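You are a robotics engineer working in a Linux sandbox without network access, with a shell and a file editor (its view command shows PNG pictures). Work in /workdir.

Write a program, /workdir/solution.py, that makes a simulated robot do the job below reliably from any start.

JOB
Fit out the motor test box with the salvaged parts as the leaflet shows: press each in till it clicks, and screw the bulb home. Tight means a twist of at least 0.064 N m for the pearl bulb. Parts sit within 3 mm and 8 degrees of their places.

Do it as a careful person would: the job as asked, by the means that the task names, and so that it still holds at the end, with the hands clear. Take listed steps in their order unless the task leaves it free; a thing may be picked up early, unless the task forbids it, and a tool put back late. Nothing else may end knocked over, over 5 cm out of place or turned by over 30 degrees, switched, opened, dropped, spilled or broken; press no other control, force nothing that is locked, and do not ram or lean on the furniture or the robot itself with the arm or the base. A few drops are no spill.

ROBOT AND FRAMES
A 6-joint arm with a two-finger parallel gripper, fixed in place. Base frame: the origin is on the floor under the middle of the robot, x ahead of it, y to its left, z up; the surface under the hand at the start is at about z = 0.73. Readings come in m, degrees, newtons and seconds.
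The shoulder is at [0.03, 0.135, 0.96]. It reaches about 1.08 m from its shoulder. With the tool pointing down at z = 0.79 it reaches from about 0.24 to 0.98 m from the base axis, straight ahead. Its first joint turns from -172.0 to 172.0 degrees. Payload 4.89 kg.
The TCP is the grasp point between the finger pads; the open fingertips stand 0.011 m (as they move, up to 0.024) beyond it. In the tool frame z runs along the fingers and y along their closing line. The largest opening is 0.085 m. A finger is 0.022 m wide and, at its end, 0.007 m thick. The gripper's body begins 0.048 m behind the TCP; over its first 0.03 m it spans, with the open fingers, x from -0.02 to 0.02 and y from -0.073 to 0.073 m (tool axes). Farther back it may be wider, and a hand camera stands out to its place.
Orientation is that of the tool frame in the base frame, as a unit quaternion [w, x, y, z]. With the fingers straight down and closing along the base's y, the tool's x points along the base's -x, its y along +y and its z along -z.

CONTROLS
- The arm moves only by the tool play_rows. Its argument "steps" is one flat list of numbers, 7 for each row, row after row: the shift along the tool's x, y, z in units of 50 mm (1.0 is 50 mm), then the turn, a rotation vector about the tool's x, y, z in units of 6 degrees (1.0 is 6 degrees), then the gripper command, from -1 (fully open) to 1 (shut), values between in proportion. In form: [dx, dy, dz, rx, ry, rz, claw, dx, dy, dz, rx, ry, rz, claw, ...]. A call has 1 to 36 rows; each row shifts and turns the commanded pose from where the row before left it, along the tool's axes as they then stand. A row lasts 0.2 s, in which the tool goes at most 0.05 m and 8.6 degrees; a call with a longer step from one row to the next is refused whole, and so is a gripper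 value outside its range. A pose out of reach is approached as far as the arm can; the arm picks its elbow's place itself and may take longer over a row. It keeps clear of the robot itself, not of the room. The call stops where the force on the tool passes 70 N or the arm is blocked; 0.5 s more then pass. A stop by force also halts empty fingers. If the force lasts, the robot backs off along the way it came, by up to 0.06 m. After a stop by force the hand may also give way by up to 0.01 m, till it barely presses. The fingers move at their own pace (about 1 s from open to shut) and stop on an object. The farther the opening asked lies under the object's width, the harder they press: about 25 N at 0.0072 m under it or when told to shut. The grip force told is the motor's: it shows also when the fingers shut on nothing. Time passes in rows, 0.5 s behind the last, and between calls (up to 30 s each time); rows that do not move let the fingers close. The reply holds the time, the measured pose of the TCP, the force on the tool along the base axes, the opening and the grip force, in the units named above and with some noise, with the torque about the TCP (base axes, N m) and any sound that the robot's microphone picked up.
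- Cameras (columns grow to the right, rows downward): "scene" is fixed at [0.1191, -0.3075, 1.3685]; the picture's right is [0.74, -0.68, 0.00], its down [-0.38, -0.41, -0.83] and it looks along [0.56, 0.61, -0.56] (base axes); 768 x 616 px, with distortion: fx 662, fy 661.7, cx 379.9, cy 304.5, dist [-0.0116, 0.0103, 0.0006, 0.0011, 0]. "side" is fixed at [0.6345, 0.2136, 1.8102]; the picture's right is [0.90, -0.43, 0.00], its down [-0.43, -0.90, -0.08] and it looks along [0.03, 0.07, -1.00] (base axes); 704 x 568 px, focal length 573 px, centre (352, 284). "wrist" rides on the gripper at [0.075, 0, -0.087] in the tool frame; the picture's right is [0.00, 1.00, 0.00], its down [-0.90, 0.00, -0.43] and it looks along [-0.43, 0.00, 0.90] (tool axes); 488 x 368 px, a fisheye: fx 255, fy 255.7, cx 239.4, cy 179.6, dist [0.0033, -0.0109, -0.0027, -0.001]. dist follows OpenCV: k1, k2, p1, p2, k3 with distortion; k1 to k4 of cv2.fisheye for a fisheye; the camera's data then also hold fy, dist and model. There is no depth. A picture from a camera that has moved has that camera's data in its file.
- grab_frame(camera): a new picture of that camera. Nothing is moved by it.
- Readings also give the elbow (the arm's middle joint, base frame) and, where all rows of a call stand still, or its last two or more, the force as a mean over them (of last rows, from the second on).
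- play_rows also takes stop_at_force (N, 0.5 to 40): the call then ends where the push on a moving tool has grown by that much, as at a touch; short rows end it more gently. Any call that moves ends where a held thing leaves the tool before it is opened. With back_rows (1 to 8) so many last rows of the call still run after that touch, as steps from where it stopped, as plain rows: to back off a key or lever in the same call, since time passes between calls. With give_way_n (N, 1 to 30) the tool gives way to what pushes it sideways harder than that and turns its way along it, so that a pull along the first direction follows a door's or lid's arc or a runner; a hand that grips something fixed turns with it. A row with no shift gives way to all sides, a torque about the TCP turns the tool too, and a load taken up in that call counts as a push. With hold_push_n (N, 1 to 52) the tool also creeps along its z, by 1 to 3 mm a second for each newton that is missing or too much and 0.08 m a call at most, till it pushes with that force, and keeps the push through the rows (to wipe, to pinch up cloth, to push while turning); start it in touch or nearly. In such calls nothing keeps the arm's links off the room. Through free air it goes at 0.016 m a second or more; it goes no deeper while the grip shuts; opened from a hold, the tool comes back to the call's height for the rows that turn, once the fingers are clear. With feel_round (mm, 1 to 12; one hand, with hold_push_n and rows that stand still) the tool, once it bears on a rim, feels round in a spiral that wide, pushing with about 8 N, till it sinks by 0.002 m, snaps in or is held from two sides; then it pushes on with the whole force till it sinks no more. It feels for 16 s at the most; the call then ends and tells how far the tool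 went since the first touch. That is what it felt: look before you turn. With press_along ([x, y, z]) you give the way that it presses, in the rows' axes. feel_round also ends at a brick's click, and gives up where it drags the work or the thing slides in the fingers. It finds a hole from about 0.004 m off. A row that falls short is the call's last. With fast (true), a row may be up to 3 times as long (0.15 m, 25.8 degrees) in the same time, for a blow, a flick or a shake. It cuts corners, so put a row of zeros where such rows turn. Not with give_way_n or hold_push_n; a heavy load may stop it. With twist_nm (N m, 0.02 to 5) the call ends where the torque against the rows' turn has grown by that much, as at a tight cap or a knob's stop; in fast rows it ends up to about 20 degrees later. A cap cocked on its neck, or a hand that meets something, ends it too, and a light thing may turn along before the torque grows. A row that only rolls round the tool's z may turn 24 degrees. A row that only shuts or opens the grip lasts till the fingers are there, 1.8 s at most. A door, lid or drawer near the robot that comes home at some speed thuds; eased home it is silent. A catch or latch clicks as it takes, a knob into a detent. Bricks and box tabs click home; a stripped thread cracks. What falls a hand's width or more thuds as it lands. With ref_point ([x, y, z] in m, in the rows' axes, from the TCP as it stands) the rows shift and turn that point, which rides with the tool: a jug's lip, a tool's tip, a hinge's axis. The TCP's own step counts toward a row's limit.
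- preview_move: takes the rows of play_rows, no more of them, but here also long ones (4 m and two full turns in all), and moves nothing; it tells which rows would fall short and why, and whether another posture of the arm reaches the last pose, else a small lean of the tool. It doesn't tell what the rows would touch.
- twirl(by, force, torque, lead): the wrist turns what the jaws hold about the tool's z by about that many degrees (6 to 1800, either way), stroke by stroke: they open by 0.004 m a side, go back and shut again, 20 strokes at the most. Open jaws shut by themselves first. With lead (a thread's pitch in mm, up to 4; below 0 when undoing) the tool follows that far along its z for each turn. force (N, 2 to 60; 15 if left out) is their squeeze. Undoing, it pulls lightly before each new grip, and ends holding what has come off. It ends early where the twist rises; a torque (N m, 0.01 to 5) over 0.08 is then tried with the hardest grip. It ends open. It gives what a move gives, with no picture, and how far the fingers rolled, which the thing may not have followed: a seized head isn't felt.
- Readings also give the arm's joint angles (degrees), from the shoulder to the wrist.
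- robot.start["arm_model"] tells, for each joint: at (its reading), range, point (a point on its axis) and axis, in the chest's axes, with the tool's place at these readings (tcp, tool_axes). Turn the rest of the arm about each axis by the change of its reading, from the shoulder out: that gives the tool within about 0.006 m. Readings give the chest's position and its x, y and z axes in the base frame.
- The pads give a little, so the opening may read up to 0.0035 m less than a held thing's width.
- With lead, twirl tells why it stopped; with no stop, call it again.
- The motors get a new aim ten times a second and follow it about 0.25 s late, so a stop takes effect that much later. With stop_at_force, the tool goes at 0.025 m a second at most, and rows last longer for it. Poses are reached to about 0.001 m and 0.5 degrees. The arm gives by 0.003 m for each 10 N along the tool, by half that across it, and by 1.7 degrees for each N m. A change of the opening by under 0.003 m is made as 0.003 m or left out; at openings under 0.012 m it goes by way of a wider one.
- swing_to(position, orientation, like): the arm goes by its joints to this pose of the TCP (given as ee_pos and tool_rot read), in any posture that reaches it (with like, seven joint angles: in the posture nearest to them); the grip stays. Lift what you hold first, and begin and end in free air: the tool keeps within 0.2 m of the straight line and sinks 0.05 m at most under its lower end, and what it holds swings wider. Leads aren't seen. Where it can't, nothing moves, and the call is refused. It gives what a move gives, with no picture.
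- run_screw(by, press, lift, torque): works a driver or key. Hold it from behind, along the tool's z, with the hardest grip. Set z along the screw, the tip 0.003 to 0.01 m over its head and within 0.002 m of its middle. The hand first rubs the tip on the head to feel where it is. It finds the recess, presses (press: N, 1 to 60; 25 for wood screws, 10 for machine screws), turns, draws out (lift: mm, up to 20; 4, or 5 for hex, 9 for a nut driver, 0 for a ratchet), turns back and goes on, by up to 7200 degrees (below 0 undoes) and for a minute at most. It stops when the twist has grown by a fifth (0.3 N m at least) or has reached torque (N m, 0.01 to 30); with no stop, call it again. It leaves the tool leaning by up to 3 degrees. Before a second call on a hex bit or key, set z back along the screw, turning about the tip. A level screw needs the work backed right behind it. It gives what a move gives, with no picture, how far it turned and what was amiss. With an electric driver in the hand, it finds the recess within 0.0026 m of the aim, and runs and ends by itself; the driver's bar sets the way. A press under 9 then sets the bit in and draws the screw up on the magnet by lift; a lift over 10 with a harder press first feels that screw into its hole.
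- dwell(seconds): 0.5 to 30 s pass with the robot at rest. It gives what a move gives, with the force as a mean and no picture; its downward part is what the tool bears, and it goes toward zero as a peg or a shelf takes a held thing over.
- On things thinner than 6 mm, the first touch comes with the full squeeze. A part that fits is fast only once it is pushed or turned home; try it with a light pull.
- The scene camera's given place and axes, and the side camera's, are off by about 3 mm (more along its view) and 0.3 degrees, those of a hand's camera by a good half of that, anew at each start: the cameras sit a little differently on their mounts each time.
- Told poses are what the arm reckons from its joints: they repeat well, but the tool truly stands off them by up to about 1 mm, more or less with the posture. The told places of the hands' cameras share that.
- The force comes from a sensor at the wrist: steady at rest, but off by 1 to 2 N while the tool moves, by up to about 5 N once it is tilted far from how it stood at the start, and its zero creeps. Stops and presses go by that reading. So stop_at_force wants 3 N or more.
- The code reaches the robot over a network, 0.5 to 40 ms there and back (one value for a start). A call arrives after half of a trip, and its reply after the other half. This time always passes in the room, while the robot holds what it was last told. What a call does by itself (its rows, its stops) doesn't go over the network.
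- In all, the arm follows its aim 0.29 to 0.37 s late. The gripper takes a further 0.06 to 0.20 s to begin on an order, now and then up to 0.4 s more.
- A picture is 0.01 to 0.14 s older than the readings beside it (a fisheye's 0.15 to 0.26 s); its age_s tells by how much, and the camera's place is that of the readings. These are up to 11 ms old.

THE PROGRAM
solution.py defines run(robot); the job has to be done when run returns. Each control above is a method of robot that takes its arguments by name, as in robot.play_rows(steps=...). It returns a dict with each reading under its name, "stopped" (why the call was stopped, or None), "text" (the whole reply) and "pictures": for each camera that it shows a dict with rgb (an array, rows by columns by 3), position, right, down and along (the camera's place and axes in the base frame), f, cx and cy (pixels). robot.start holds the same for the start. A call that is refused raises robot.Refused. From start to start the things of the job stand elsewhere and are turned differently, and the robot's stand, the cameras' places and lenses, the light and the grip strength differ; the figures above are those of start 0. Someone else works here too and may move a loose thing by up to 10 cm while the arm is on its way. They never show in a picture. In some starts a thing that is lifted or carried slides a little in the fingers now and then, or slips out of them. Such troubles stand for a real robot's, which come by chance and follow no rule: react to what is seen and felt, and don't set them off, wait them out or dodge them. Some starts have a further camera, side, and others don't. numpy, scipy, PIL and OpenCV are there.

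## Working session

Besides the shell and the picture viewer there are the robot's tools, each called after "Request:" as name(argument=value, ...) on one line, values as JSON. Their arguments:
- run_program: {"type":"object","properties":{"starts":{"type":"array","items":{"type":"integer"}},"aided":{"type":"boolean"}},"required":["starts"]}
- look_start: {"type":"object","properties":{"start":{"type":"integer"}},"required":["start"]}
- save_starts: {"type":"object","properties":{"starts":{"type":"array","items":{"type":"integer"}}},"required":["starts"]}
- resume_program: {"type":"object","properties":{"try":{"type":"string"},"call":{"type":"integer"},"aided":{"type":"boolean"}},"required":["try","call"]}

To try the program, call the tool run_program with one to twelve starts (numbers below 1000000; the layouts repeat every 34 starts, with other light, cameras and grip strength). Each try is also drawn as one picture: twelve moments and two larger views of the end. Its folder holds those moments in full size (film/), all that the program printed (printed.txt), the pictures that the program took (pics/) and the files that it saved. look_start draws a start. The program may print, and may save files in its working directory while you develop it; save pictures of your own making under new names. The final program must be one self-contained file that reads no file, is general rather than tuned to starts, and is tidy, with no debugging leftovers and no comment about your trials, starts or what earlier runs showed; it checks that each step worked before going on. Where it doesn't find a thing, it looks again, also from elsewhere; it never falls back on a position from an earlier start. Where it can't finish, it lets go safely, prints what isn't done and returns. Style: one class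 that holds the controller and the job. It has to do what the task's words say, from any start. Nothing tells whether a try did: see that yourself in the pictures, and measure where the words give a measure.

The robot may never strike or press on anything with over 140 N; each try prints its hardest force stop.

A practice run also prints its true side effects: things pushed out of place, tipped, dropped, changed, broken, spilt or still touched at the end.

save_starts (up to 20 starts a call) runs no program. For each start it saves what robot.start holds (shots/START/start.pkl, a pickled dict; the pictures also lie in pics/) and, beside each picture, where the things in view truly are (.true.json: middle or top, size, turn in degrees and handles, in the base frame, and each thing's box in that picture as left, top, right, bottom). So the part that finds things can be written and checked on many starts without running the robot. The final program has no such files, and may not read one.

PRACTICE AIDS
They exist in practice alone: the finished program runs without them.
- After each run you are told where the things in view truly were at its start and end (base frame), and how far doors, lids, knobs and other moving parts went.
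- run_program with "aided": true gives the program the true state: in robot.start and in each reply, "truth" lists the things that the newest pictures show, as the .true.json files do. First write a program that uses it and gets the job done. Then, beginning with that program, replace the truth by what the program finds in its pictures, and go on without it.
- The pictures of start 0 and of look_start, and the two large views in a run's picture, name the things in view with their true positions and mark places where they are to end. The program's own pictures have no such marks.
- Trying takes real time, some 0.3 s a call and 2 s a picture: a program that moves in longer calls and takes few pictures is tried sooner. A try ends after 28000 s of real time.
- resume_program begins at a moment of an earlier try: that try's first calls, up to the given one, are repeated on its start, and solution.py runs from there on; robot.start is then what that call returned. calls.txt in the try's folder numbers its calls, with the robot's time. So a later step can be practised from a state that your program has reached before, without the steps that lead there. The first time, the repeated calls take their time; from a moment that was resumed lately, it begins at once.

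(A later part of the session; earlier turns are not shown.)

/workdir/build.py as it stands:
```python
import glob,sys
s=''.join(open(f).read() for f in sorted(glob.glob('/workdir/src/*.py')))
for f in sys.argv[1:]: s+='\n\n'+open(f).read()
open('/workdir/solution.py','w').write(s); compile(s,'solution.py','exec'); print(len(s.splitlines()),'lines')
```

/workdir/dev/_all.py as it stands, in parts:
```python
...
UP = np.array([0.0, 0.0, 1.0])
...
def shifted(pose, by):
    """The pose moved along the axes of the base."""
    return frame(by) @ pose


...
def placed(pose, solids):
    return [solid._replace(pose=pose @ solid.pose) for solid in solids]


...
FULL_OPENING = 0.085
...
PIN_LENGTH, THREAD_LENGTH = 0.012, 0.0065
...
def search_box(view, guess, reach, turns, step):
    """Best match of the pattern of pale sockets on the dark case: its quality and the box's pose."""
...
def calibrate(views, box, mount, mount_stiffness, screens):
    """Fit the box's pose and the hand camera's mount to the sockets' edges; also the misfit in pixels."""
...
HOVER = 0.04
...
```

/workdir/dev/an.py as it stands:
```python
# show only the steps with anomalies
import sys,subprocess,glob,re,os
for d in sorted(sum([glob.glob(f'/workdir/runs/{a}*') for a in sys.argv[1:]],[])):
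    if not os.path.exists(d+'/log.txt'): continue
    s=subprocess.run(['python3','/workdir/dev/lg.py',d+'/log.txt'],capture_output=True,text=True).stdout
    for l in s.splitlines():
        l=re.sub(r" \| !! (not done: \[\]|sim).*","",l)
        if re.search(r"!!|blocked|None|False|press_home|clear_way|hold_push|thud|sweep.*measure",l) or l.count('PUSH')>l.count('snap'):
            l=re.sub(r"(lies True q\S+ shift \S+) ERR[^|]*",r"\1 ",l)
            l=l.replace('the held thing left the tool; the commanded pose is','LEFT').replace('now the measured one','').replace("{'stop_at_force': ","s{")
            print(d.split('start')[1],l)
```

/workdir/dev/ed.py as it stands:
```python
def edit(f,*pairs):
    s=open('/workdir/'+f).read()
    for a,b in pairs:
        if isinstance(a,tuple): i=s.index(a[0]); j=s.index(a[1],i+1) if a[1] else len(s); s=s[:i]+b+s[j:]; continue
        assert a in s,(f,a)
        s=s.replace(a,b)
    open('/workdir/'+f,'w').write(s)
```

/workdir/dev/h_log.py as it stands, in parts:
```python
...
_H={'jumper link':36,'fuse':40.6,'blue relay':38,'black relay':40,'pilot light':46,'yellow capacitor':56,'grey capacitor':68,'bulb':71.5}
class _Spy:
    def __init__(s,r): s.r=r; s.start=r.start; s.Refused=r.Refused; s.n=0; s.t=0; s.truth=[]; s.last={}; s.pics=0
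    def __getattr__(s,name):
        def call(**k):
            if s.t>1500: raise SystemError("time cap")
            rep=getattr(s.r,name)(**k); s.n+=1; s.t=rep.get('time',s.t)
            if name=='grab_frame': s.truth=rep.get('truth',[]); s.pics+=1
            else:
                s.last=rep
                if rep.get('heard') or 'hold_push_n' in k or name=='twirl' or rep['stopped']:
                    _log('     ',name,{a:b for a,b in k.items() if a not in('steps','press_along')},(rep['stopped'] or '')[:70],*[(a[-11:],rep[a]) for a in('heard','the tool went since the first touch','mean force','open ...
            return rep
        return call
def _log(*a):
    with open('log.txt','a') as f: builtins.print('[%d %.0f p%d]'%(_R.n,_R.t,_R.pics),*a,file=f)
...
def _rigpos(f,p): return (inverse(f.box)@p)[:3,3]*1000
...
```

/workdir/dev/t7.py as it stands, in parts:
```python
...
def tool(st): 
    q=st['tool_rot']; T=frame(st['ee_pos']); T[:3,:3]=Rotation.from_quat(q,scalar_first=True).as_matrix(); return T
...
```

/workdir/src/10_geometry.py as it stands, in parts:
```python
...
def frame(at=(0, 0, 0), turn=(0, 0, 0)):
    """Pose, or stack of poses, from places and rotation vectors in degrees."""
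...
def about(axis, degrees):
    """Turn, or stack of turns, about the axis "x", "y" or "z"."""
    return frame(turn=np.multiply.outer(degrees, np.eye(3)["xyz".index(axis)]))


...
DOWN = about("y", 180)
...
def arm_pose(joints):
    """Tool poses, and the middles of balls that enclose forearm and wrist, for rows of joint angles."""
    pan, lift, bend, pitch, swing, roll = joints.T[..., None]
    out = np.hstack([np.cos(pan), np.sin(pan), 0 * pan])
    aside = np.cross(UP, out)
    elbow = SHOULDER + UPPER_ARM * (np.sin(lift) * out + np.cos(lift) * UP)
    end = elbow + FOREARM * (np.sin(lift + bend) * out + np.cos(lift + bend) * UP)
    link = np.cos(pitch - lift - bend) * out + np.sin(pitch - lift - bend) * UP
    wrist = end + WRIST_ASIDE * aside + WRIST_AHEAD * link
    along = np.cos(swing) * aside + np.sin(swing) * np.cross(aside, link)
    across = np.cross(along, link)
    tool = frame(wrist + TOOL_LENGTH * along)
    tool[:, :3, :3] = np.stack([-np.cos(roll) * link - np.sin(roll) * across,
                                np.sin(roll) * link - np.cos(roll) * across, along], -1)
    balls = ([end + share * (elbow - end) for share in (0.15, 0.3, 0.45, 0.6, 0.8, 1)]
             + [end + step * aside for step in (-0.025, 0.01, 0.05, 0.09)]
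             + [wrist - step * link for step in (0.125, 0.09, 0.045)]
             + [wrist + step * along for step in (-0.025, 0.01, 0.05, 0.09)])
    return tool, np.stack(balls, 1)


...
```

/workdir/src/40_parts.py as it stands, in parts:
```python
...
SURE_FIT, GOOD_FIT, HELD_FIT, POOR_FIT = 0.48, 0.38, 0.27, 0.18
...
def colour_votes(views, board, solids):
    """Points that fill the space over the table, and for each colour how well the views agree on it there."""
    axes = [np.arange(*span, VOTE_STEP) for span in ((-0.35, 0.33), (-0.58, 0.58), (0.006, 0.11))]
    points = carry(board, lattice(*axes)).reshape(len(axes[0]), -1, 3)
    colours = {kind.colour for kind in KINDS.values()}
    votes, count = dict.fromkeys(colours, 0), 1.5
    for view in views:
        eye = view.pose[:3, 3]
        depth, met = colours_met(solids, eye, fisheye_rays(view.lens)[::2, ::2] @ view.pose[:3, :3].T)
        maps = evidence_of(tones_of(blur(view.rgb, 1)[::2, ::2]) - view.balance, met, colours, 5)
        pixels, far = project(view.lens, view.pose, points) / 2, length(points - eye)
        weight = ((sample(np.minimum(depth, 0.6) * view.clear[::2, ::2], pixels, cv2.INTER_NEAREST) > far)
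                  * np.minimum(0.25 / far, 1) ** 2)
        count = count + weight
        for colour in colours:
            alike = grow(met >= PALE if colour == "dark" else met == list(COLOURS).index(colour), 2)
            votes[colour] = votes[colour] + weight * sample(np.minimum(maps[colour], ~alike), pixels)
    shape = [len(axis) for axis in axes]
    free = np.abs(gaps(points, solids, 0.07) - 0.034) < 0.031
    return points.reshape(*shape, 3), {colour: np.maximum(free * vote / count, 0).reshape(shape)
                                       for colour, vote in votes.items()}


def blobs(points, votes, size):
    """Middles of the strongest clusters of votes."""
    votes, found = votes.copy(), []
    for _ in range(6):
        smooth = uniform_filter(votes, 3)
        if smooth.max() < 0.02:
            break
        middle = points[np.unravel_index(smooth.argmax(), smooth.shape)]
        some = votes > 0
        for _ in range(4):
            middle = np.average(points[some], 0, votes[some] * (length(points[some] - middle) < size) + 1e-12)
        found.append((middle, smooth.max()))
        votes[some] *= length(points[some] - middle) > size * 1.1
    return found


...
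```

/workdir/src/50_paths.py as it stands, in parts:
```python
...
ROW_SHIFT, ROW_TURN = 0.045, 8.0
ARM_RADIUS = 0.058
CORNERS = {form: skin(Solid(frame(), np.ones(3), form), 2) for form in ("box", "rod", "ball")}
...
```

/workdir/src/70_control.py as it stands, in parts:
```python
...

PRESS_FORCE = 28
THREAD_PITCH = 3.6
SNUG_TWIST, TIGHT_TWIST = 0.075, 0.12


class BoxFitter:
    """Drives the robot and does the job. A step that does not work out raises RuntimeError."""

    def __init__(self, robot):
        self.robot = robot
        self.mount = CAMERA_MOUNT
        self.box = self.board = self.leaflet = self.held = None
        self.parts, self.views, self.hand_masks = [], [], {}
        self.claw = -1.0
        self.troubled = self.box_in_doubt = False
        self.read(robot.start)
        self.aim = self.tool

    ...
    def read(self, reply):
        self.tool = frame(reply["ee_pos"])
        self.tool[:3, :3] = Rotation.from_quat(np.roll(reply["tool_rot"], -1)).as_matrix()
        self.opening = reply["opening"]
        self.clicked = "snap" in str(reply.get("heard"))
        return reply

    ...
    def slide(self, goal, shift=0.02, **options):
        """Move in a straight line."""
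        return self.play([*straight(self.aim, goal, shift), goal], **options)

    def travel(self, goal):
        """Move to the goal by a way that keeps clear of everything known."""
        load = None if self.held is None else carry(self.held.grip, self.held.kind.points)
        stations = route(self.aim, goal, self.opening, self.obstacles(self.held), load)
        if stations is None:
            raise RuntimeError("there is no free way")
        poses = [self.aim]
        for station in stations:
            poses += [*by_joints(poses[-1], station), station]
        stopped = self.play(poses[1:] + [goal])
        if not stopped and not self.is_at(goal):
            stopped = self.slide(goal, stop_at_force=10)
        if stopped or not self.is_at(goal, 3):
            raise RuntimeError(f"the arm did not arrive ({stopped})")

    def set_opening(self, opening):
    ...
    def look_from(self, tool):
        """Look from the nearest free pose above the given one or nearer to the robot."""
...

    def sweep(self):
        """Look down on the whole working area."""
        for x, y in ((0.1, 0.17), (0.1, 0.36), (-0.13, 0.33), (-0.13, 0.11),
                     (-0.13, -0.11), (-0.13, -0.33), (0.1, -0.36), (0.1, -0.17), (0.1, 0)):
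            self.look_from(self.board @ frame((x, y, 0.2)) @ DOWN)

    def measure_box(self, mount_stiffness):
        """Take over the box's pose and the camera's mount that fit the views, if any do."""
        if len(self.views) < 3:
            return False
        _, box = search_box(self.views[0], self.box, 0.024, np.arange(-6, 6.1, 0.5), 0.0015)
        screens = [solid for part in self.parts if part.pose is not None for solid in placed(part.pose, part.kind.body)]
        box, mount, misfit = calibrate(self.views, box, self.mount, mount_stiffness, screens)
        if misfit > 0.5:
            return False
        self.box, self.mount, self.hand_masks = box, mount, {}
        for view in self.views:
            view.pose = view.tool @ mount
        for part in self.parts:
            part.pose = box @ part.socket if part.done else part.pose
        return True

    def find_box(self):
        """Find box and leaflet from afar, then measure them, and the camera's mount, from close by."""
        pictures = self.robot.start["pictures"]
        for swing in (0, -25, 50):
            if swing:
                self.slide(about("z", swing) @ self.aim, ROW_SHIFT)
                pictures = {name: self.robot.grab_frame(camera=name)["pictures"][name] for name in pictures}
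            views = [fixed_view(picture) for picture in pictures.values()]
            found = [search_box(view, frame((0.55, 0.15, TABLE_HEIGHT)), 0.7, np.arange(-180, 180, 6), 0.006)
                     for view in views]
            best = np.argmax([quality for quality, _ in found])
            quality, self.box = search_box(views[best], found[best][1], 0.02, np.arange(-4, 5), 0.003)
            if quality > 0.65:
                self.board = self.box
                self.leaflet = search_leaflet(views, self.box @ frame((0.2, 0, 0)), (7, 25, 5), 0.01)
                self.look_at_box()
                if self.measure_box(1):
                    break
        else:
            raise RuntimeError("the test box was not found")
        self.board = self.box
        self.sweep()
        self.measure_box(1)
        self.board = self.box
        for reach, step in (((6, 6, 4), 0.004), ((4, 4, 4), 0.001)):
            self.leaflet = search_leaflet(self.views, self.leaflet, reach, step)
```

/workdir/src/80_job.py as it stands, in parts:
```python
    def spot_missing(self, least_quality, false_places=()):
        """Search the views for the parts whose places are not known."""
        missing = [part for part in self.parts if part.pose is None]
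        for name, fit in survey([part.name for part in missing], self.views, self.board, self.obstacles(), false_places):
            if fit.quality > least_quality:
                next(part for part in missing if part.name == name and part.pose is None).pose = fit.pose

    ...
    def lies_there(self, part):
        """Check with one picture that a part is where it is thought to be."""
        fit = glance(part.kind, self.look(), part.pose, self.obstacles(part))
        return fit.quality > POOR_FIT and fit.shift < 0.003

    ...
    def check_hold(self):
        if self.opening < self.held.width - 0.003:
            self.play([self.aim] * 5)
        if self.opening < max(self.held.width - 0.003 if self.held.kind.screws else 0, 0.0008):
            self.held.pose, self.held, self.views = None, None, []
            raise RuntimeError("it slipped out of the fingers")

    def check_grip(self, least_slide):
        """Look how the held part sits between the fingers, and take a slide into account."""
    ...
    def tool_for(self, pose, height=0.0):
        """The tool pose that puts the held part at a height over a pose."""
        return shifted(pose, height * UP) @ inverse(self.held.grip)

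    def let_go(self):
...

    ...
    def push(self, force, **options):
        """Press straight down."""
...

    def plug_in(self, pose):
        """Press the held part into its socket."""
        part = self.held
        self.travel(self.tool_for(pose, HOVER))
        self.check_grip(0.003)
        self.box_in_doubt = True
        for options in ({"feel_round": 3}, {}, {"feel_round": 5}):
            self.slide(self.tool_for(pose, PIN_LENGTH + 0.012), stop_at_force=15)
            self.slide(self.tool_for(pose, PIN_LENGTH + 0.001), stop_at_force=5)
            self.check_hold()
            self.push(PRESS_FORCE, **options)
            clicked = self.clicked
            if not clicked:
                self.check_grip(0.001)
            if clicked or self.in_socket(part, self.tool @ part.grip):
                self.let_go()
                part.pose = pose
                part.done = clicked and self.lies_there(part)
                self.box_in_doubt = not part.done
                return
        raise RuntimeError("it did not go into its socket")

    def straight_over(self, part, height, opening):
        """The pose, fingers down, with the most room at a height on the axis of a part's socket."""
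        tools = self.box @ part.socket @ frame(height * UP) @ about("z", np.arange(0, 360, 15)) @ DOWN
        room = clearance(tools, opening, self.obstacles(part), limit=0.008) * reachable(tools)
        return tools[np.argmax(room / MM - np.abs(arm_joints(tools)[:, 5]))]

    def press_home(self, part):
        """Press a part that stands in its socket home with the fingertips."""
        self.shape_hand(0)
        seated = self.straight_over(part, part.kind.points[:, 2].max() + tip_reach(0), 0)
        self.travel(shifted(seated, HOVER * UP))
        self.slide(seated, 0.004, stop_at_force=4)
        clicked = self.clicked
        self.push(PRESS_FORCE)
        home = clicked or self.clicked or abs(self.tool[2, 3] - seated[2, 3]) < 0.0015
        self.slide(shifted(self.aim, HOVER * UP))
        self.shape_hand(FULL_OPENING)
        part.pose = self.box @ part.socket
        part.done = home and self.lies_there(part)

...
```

```bash
cd /workdir && export OMP_NUM_THREADS=1 OPENBLAS_NUM_THREADS=1 && python3 - <<'E'
import sys; sys.path.insert(0,'dev')
from ed import edit
edit('src/50_paths.py',("ARM_RADIUS = 0.058","ARM_RADIUS = 0.066"))
edit('src/10_geometry.py',("(0.125, 0.09, 0.045)","(0.145, 0.1, 0.05)"))
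edit('src/70_control.py',("PRESS_FORCE = 28\n","FEEL_FORCE, PRESS_FORCE = 8, 28\n"),
("self.troubled = self.box_in_doubt = False","self.troubled = self.box_in_doubt = self.clicked = False"),
("""        self.opening = reply["opening"]
        self.clicked = "snap" in str(reply.get("heard"))
""","""        self.opening, self.force, self.torque = reply["opening"], reply["ft_force"], reply["ft_torque"]
        self.clicked |= "snap" in str(reply.get("heard"))
"""),
(('    def sweep(self)','    def measure_box'),'''    def sweep(self, places):
        """Look down on the table from places over the board's frame."""
        for x, y in places:
            self.look_from(self.board @ frame((x, y, 0.2)) @ DOWN)

'''),
("self.sweep()","self.sweep(WORK_AREA)"),
("SNUG_TWIST, TIGHT_TWIST = 0.075, 0.12\n","""SNUG_TWIST, TIGHT_TWIST = 0.075, 0.12
WORK_AREA = [(0.1, 0.17), (0.1, 0.36), (-0.13, 0.33), (-0.13, 0.11), (-0.13, -0.11), (-0.13, -0.33),
             (0.1, -0.36), (0.1, -0.17), (0.1, 0)]
OUTSKIRTS = [(0, -0.42), *((-0.27, y) for y in (-0.4, -0.25, -0.1, 0.05, 0.2, 0.35, 0.5)), (-0.1, 0.5), (0.1, 0.5)]
"""))
edit('src/80_job.py',("""        for _ in range(4):
            if part.pose is None and self.views:""","""        for _ in range(4):
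            if part.pose is None and self.views:"""),
("""                self.sweep()
                self.spot_missing(POOR_FIT, false_places)
""","""                self.sweep(WORK_AREA)
                self.spot_missing(GOOD_FIT, false_places)
            if part.pose is None:
                self.sweep(OUTSKIRTS)
                self.spot_missing(POOR_FIT, false_places)
"""),
(('    def plug_in','    def straight_over'),'''    def twist_about(self, pose):
        """The torque on the hand about the vertical through a pose."""
        return (self.torque + np.cross(self.tool[:3, 3] - pose[:3, 3], self.force))[2]

    def pins_are_in(self, pose):
        return (self.tool @ self.held.grip)[2, 3] - pose[2, 3] < 0.005

    def press_onto(self, pose, force, **options):
        """Set the held part's pins on the socket and press; returns how the socket twists the part."""
        self.slide(self.tool_for(pose, PIN_LENGTH + 0.01), stop_at_force=15)
        free = self.twist_about(pose)
        self.slide(self.tool_for(pose, PIN_LENGTH + 0.001), stop_at_force=5)
        self.check_hold()
        self.push(force, **options)
        return self.twist_about(pose) - free

    def feel_turn(self, pose):
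        """Turn the held part the way that the socket's lead-in twists it; tells whether its pins dropped in."""
        step = 0
        for _ in range(4):
            twist = self.press_onto(pose, FEEL_FORCE)
            if self.pins_are_in(pose) or abs(twist) < 0.035:
                break
            step = -step / 2 if step * twist < 0 else 4 * np.sign(twist)
            self.held.grip = self.held.grip @ about("z", -step)
        return self.pins_are_in(pose)

    def plug_in(self, pose):
        """Press the held part into its socket."""
        part = self.held
        self.travel(self.tool_for(pose, HOVER))
        self.check_grip(0.003)
        self.box_in_doubt, self.clicked = True, False
        for attempt, reach in enumerate((3, 3, 5)):
            if (part.kind.round or attempt) and self.feel_turn(pose):
                self.push(PRESS_FORCE)
            else:
                self.press_onto(pose, PRESS_FORCE, feel_round=reach)
            sunk = self.pins_are_in(pose)
            if not self.clicked:
                self.check_grip(0.001)
            if self.clicked or (sunk and self.pins_are_in(pose)):
                self.let_go()
                part.pose = pose
                part.done = self.clicked and self.lies_there(part)
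                self.box_in_doubt = not part.done
                return
        raise RuntimeError("it did not go into its socket")

'''),
("""        self.slide(seated, 0.004, stop_at_force=4)
        clicked = self.clicked
        self.push(PRESS_FORCE)
        home = clicked or self.clicked or abs""","""        self.clicked = False
        self.slide(seated, 0.004, stop_at_force=4)
        self.push(PRESS_FORCE)
        home = self.clicked or abs"""))
edit('src/40_parts.py',("((-0.35, 0.33), (-0.58, 0.58), (0.006, 0.11))","((-0.44, 0.37), (-0.56, 0.68), (0.006, 0.11))"),
("smooth = uniform_filter(votes, 3)","smooth = uniform_filter(votes, 3) - 2 * uniform_filter(votes, (17, 17, 3))"))
E
cat dev/t19.py dev/t25.py
```

```text
from data import *
from multiprocessing import Pool
R0=pickle.load(open('dev/fit2.pkl','rb'))
def one(s):
    d=data(s); off=rigoff(d,s); t0=time.time(); log=[]; old=locate
    def spy(kind,*a):
        f=old(kind,*a); n=[k for k in KINDS if KINDS[k] is kind][0]
        if f: log.append((s,n,min(length(centre(n,f.pose)-t['centre']-off) for t in d.truth if t['kind']==n)*1000,f.quality,f.found,f))
        return f
    S.locate=spy; F=survey([t['kind'] for t in d.truth],d.views[:d.marks[0]],d.rig,d.fixed); S.locate=old
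    return [l[:5]+(any(l[5] is f for _,f in F),) for l in log],time.time()-t0
if __name__=='__main__':
    R=Pool(2).map(one,range(34),1); print('time',np.mean([r[1] for r in R]),max(r[1] for r in R)); R=sum([r[0] for r in R],[])
    for k in KINDS:
        g=[r for r in R if r[1]==k and r[2]<3]; b=[r for r in R if r[1]==k and r[2]>20]
        print(k,len([r for r in g if r[5]]),'good q',np.percentile([r[3] for r in g],[0,10,50]).round(2),'found',np.percentile([r[4] for r in g],[0,10,50]).round(0),'false',len(b),[(round(float(r[3]),2),int(r[4])) for r in sorted(b,key=lambda r:-r[3])[:4]],'| chosen bad',[(r[0],int(r[2]),round(float(r[3]),2)) for r in R if r[1]==k and r[2]>=3 and r[5]])
from dump import *
rows=[]
for f in sys.argv[1:]:
    d=load(sorted(glob.glob('/workdir/runs/*_start%s/meas_%03d.pkl'%(f.split(':')[0],int(f.split(':')[1]))))[-1]); k=d.p.kind; pose=d.p.pose
    fit=locate(k,d.views,middle_of(k,pose),d.solids,pose); t=true_of(d,pose)
    print(f,len(d.views),'guess',centre(d.p.name,pose),'fit',fit and (centre(d.p.name,fit.pose),round(tilt(fit.pose)),round(fit.quality,2),round(fit.lead)),t and (t['centre'],t['tilt']))
    ims=[show(p,placed(fit.pose,k.bulk),k=1.1,cut=20) for p in patches_round(k,d.views,middle_of(k,pose),d.solids)]
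    rows.append(np.hstack(ims+[ims[0]*0]*(6-len(ims))))
cv2.imwrite('pics/a.png',np.vstack(rows))
```

```bash
cd /workdir && export OMP_NUM_THREADS=1 OPENBLAS_NUM_THREADS=1 && sed -i 's/d.rig,d.fixed); S.locate/d.rig,d.fixed,()); S.locate/' dev/t19.py && time python3 dev/t19.py
```

```text
time 18.16241411601796 43.72612714767456
jumper link 68 good q [0.32 0.43 0.49] found [20. 27. 38.] false 0 [] | chosen bad []
fuse 100 good q [0.39 0.44 0.51] found [28. 45. 69.] false 28 [(0.29, 43), (0.28, 42), (0.26, 24), (0.26, 24)] | chosen bad [(20, 12, 0.33), (25, 7, 0.28)]
blue relay 34 good q [0.39 0.45 0.49] found [33. 37. 47.] false 0 [] | chosen bad []
black relay 33 good q [0.44 0.48 0.52] found [51. 60. 68.] false 4 [(0.22, 12), (0.15, 7), (0.15, 7), (0.15, 6)] | chosen bad [(25, 13, 0.25)]
pilot light 34 good q [0.43 0.47 0.51] found [26. 29. 47.] false 0 [] | chosen bad []
yellow capacitor 34 good q [0.39 0.43 0.46] found [44. 45. 53.] false 0 [] | chosen bad []
grey capacitor 34 good q [0.44 0.46 0.5 ] found [31. 40. 54.] false 77 [(0.28, 34), (0.28, 20), (0.28, 36), (0.27, 32)] | chosen bad []
bulb 34 good q [0.42 0.48 0.53] found [48. 63. 81.] false 56 [(0.26, 26), (0.25, 38), (0.24, 31), (0.24, 40)] | chosen bad []
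real	5m12.158s
user	10m14.811s
sys	0m1.413s
```

```bash
cd /workdir && export OMP_NUM_THREADS=1 OPENBLAS_NUM_THREADS=1 && python3 - <<'E'
import sys; sys.path.insert(0,'dev')
from ed import edit
edit('src/70_control.py',("""            stopped = self.slide(goal, stop_at_force=10)
        if stopped or""","""            stopped = self.slide(goal, stop_at_force=10)
        if self.held:
            self.check_hold()
        if stopped or"""),
(("        if len(self.views) < 3:","        self.box, self.mount, self.hand_masks"),"""        screens = [solid for part in self.parts if part.pose is not None for solid in placed(part.pose, part.kind.body)]
        for view, reach in zip(self.views, (0.02, 0.02, 0.12, 0.12)):
            _, box = search_box(view, self.box, reach, np.arange(-300 * reach, 300 * reach + 1, 2), 0.003)
            _, box = search_box(view, box, 0.006, np.arange(-2, 2.1, 0.5), 0.0015)
            box, mount, misfit = calibrate(self.views, box, self.mount, mount_stiffness, screens)
            if misfit < 0.5 and len(self.views) > 2:
                break
        else:
            return False
"""))
edit('src/70_control.py',("for view, reach in zip(self.views, (0.02, 0.02, 0.12, 0.12)):","for reach, view in product((0.02, 0.12), self.views[:3]):"))
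edit('dev/h_log.py',("s.t>1500","s.t>_CAP[0]"),("class _Spy:","_CAP=[1500]\nclass _Spy:"))
E
cat > dev/h_drop.py <<'E'
import random
_CAP[0]=2200
_play=BoxFitter.play; _dropped=set(); _rng=random.Random()
def _dplay(self,poses,**o):
    p=self.held
    if p and not o and len(poses)>8 and id(p) not in _dropped and not p.kind.screws:
        _dropped.add(id(p))
        if _rng.random()<.45:
            k=int(len(poses)*_rng.uniform(.35,1))-3; k=max(k,1)
            _play(self,poses[:k]); c=self.claw
            _log('  DROP at',_rigpos(self,self.tool@p.grip))
            self.claw=1-2*(self.opening+.02)/FULL_OPENING; _play(self,poses[k:k+2]); self.slide(shifted(self.aim,.03*UP)); self.claw=c; _play(self,[self.aim])
            return 'dropped'
    return _play(self,poses,**o)
BoxFitter.play=_dplay
_plan=BoxFitter.plan; _laid=[]
def _dplan(self,part,direct):
    if part.kind.screws and not _laid: _laid.append(1); direct=False
    return _plan(self,part,direct)
BoxFitter.plan=_dplan
E
python3 build.py dev/h_log.py dev/h_drop.py
```

```text
1830 lines
```

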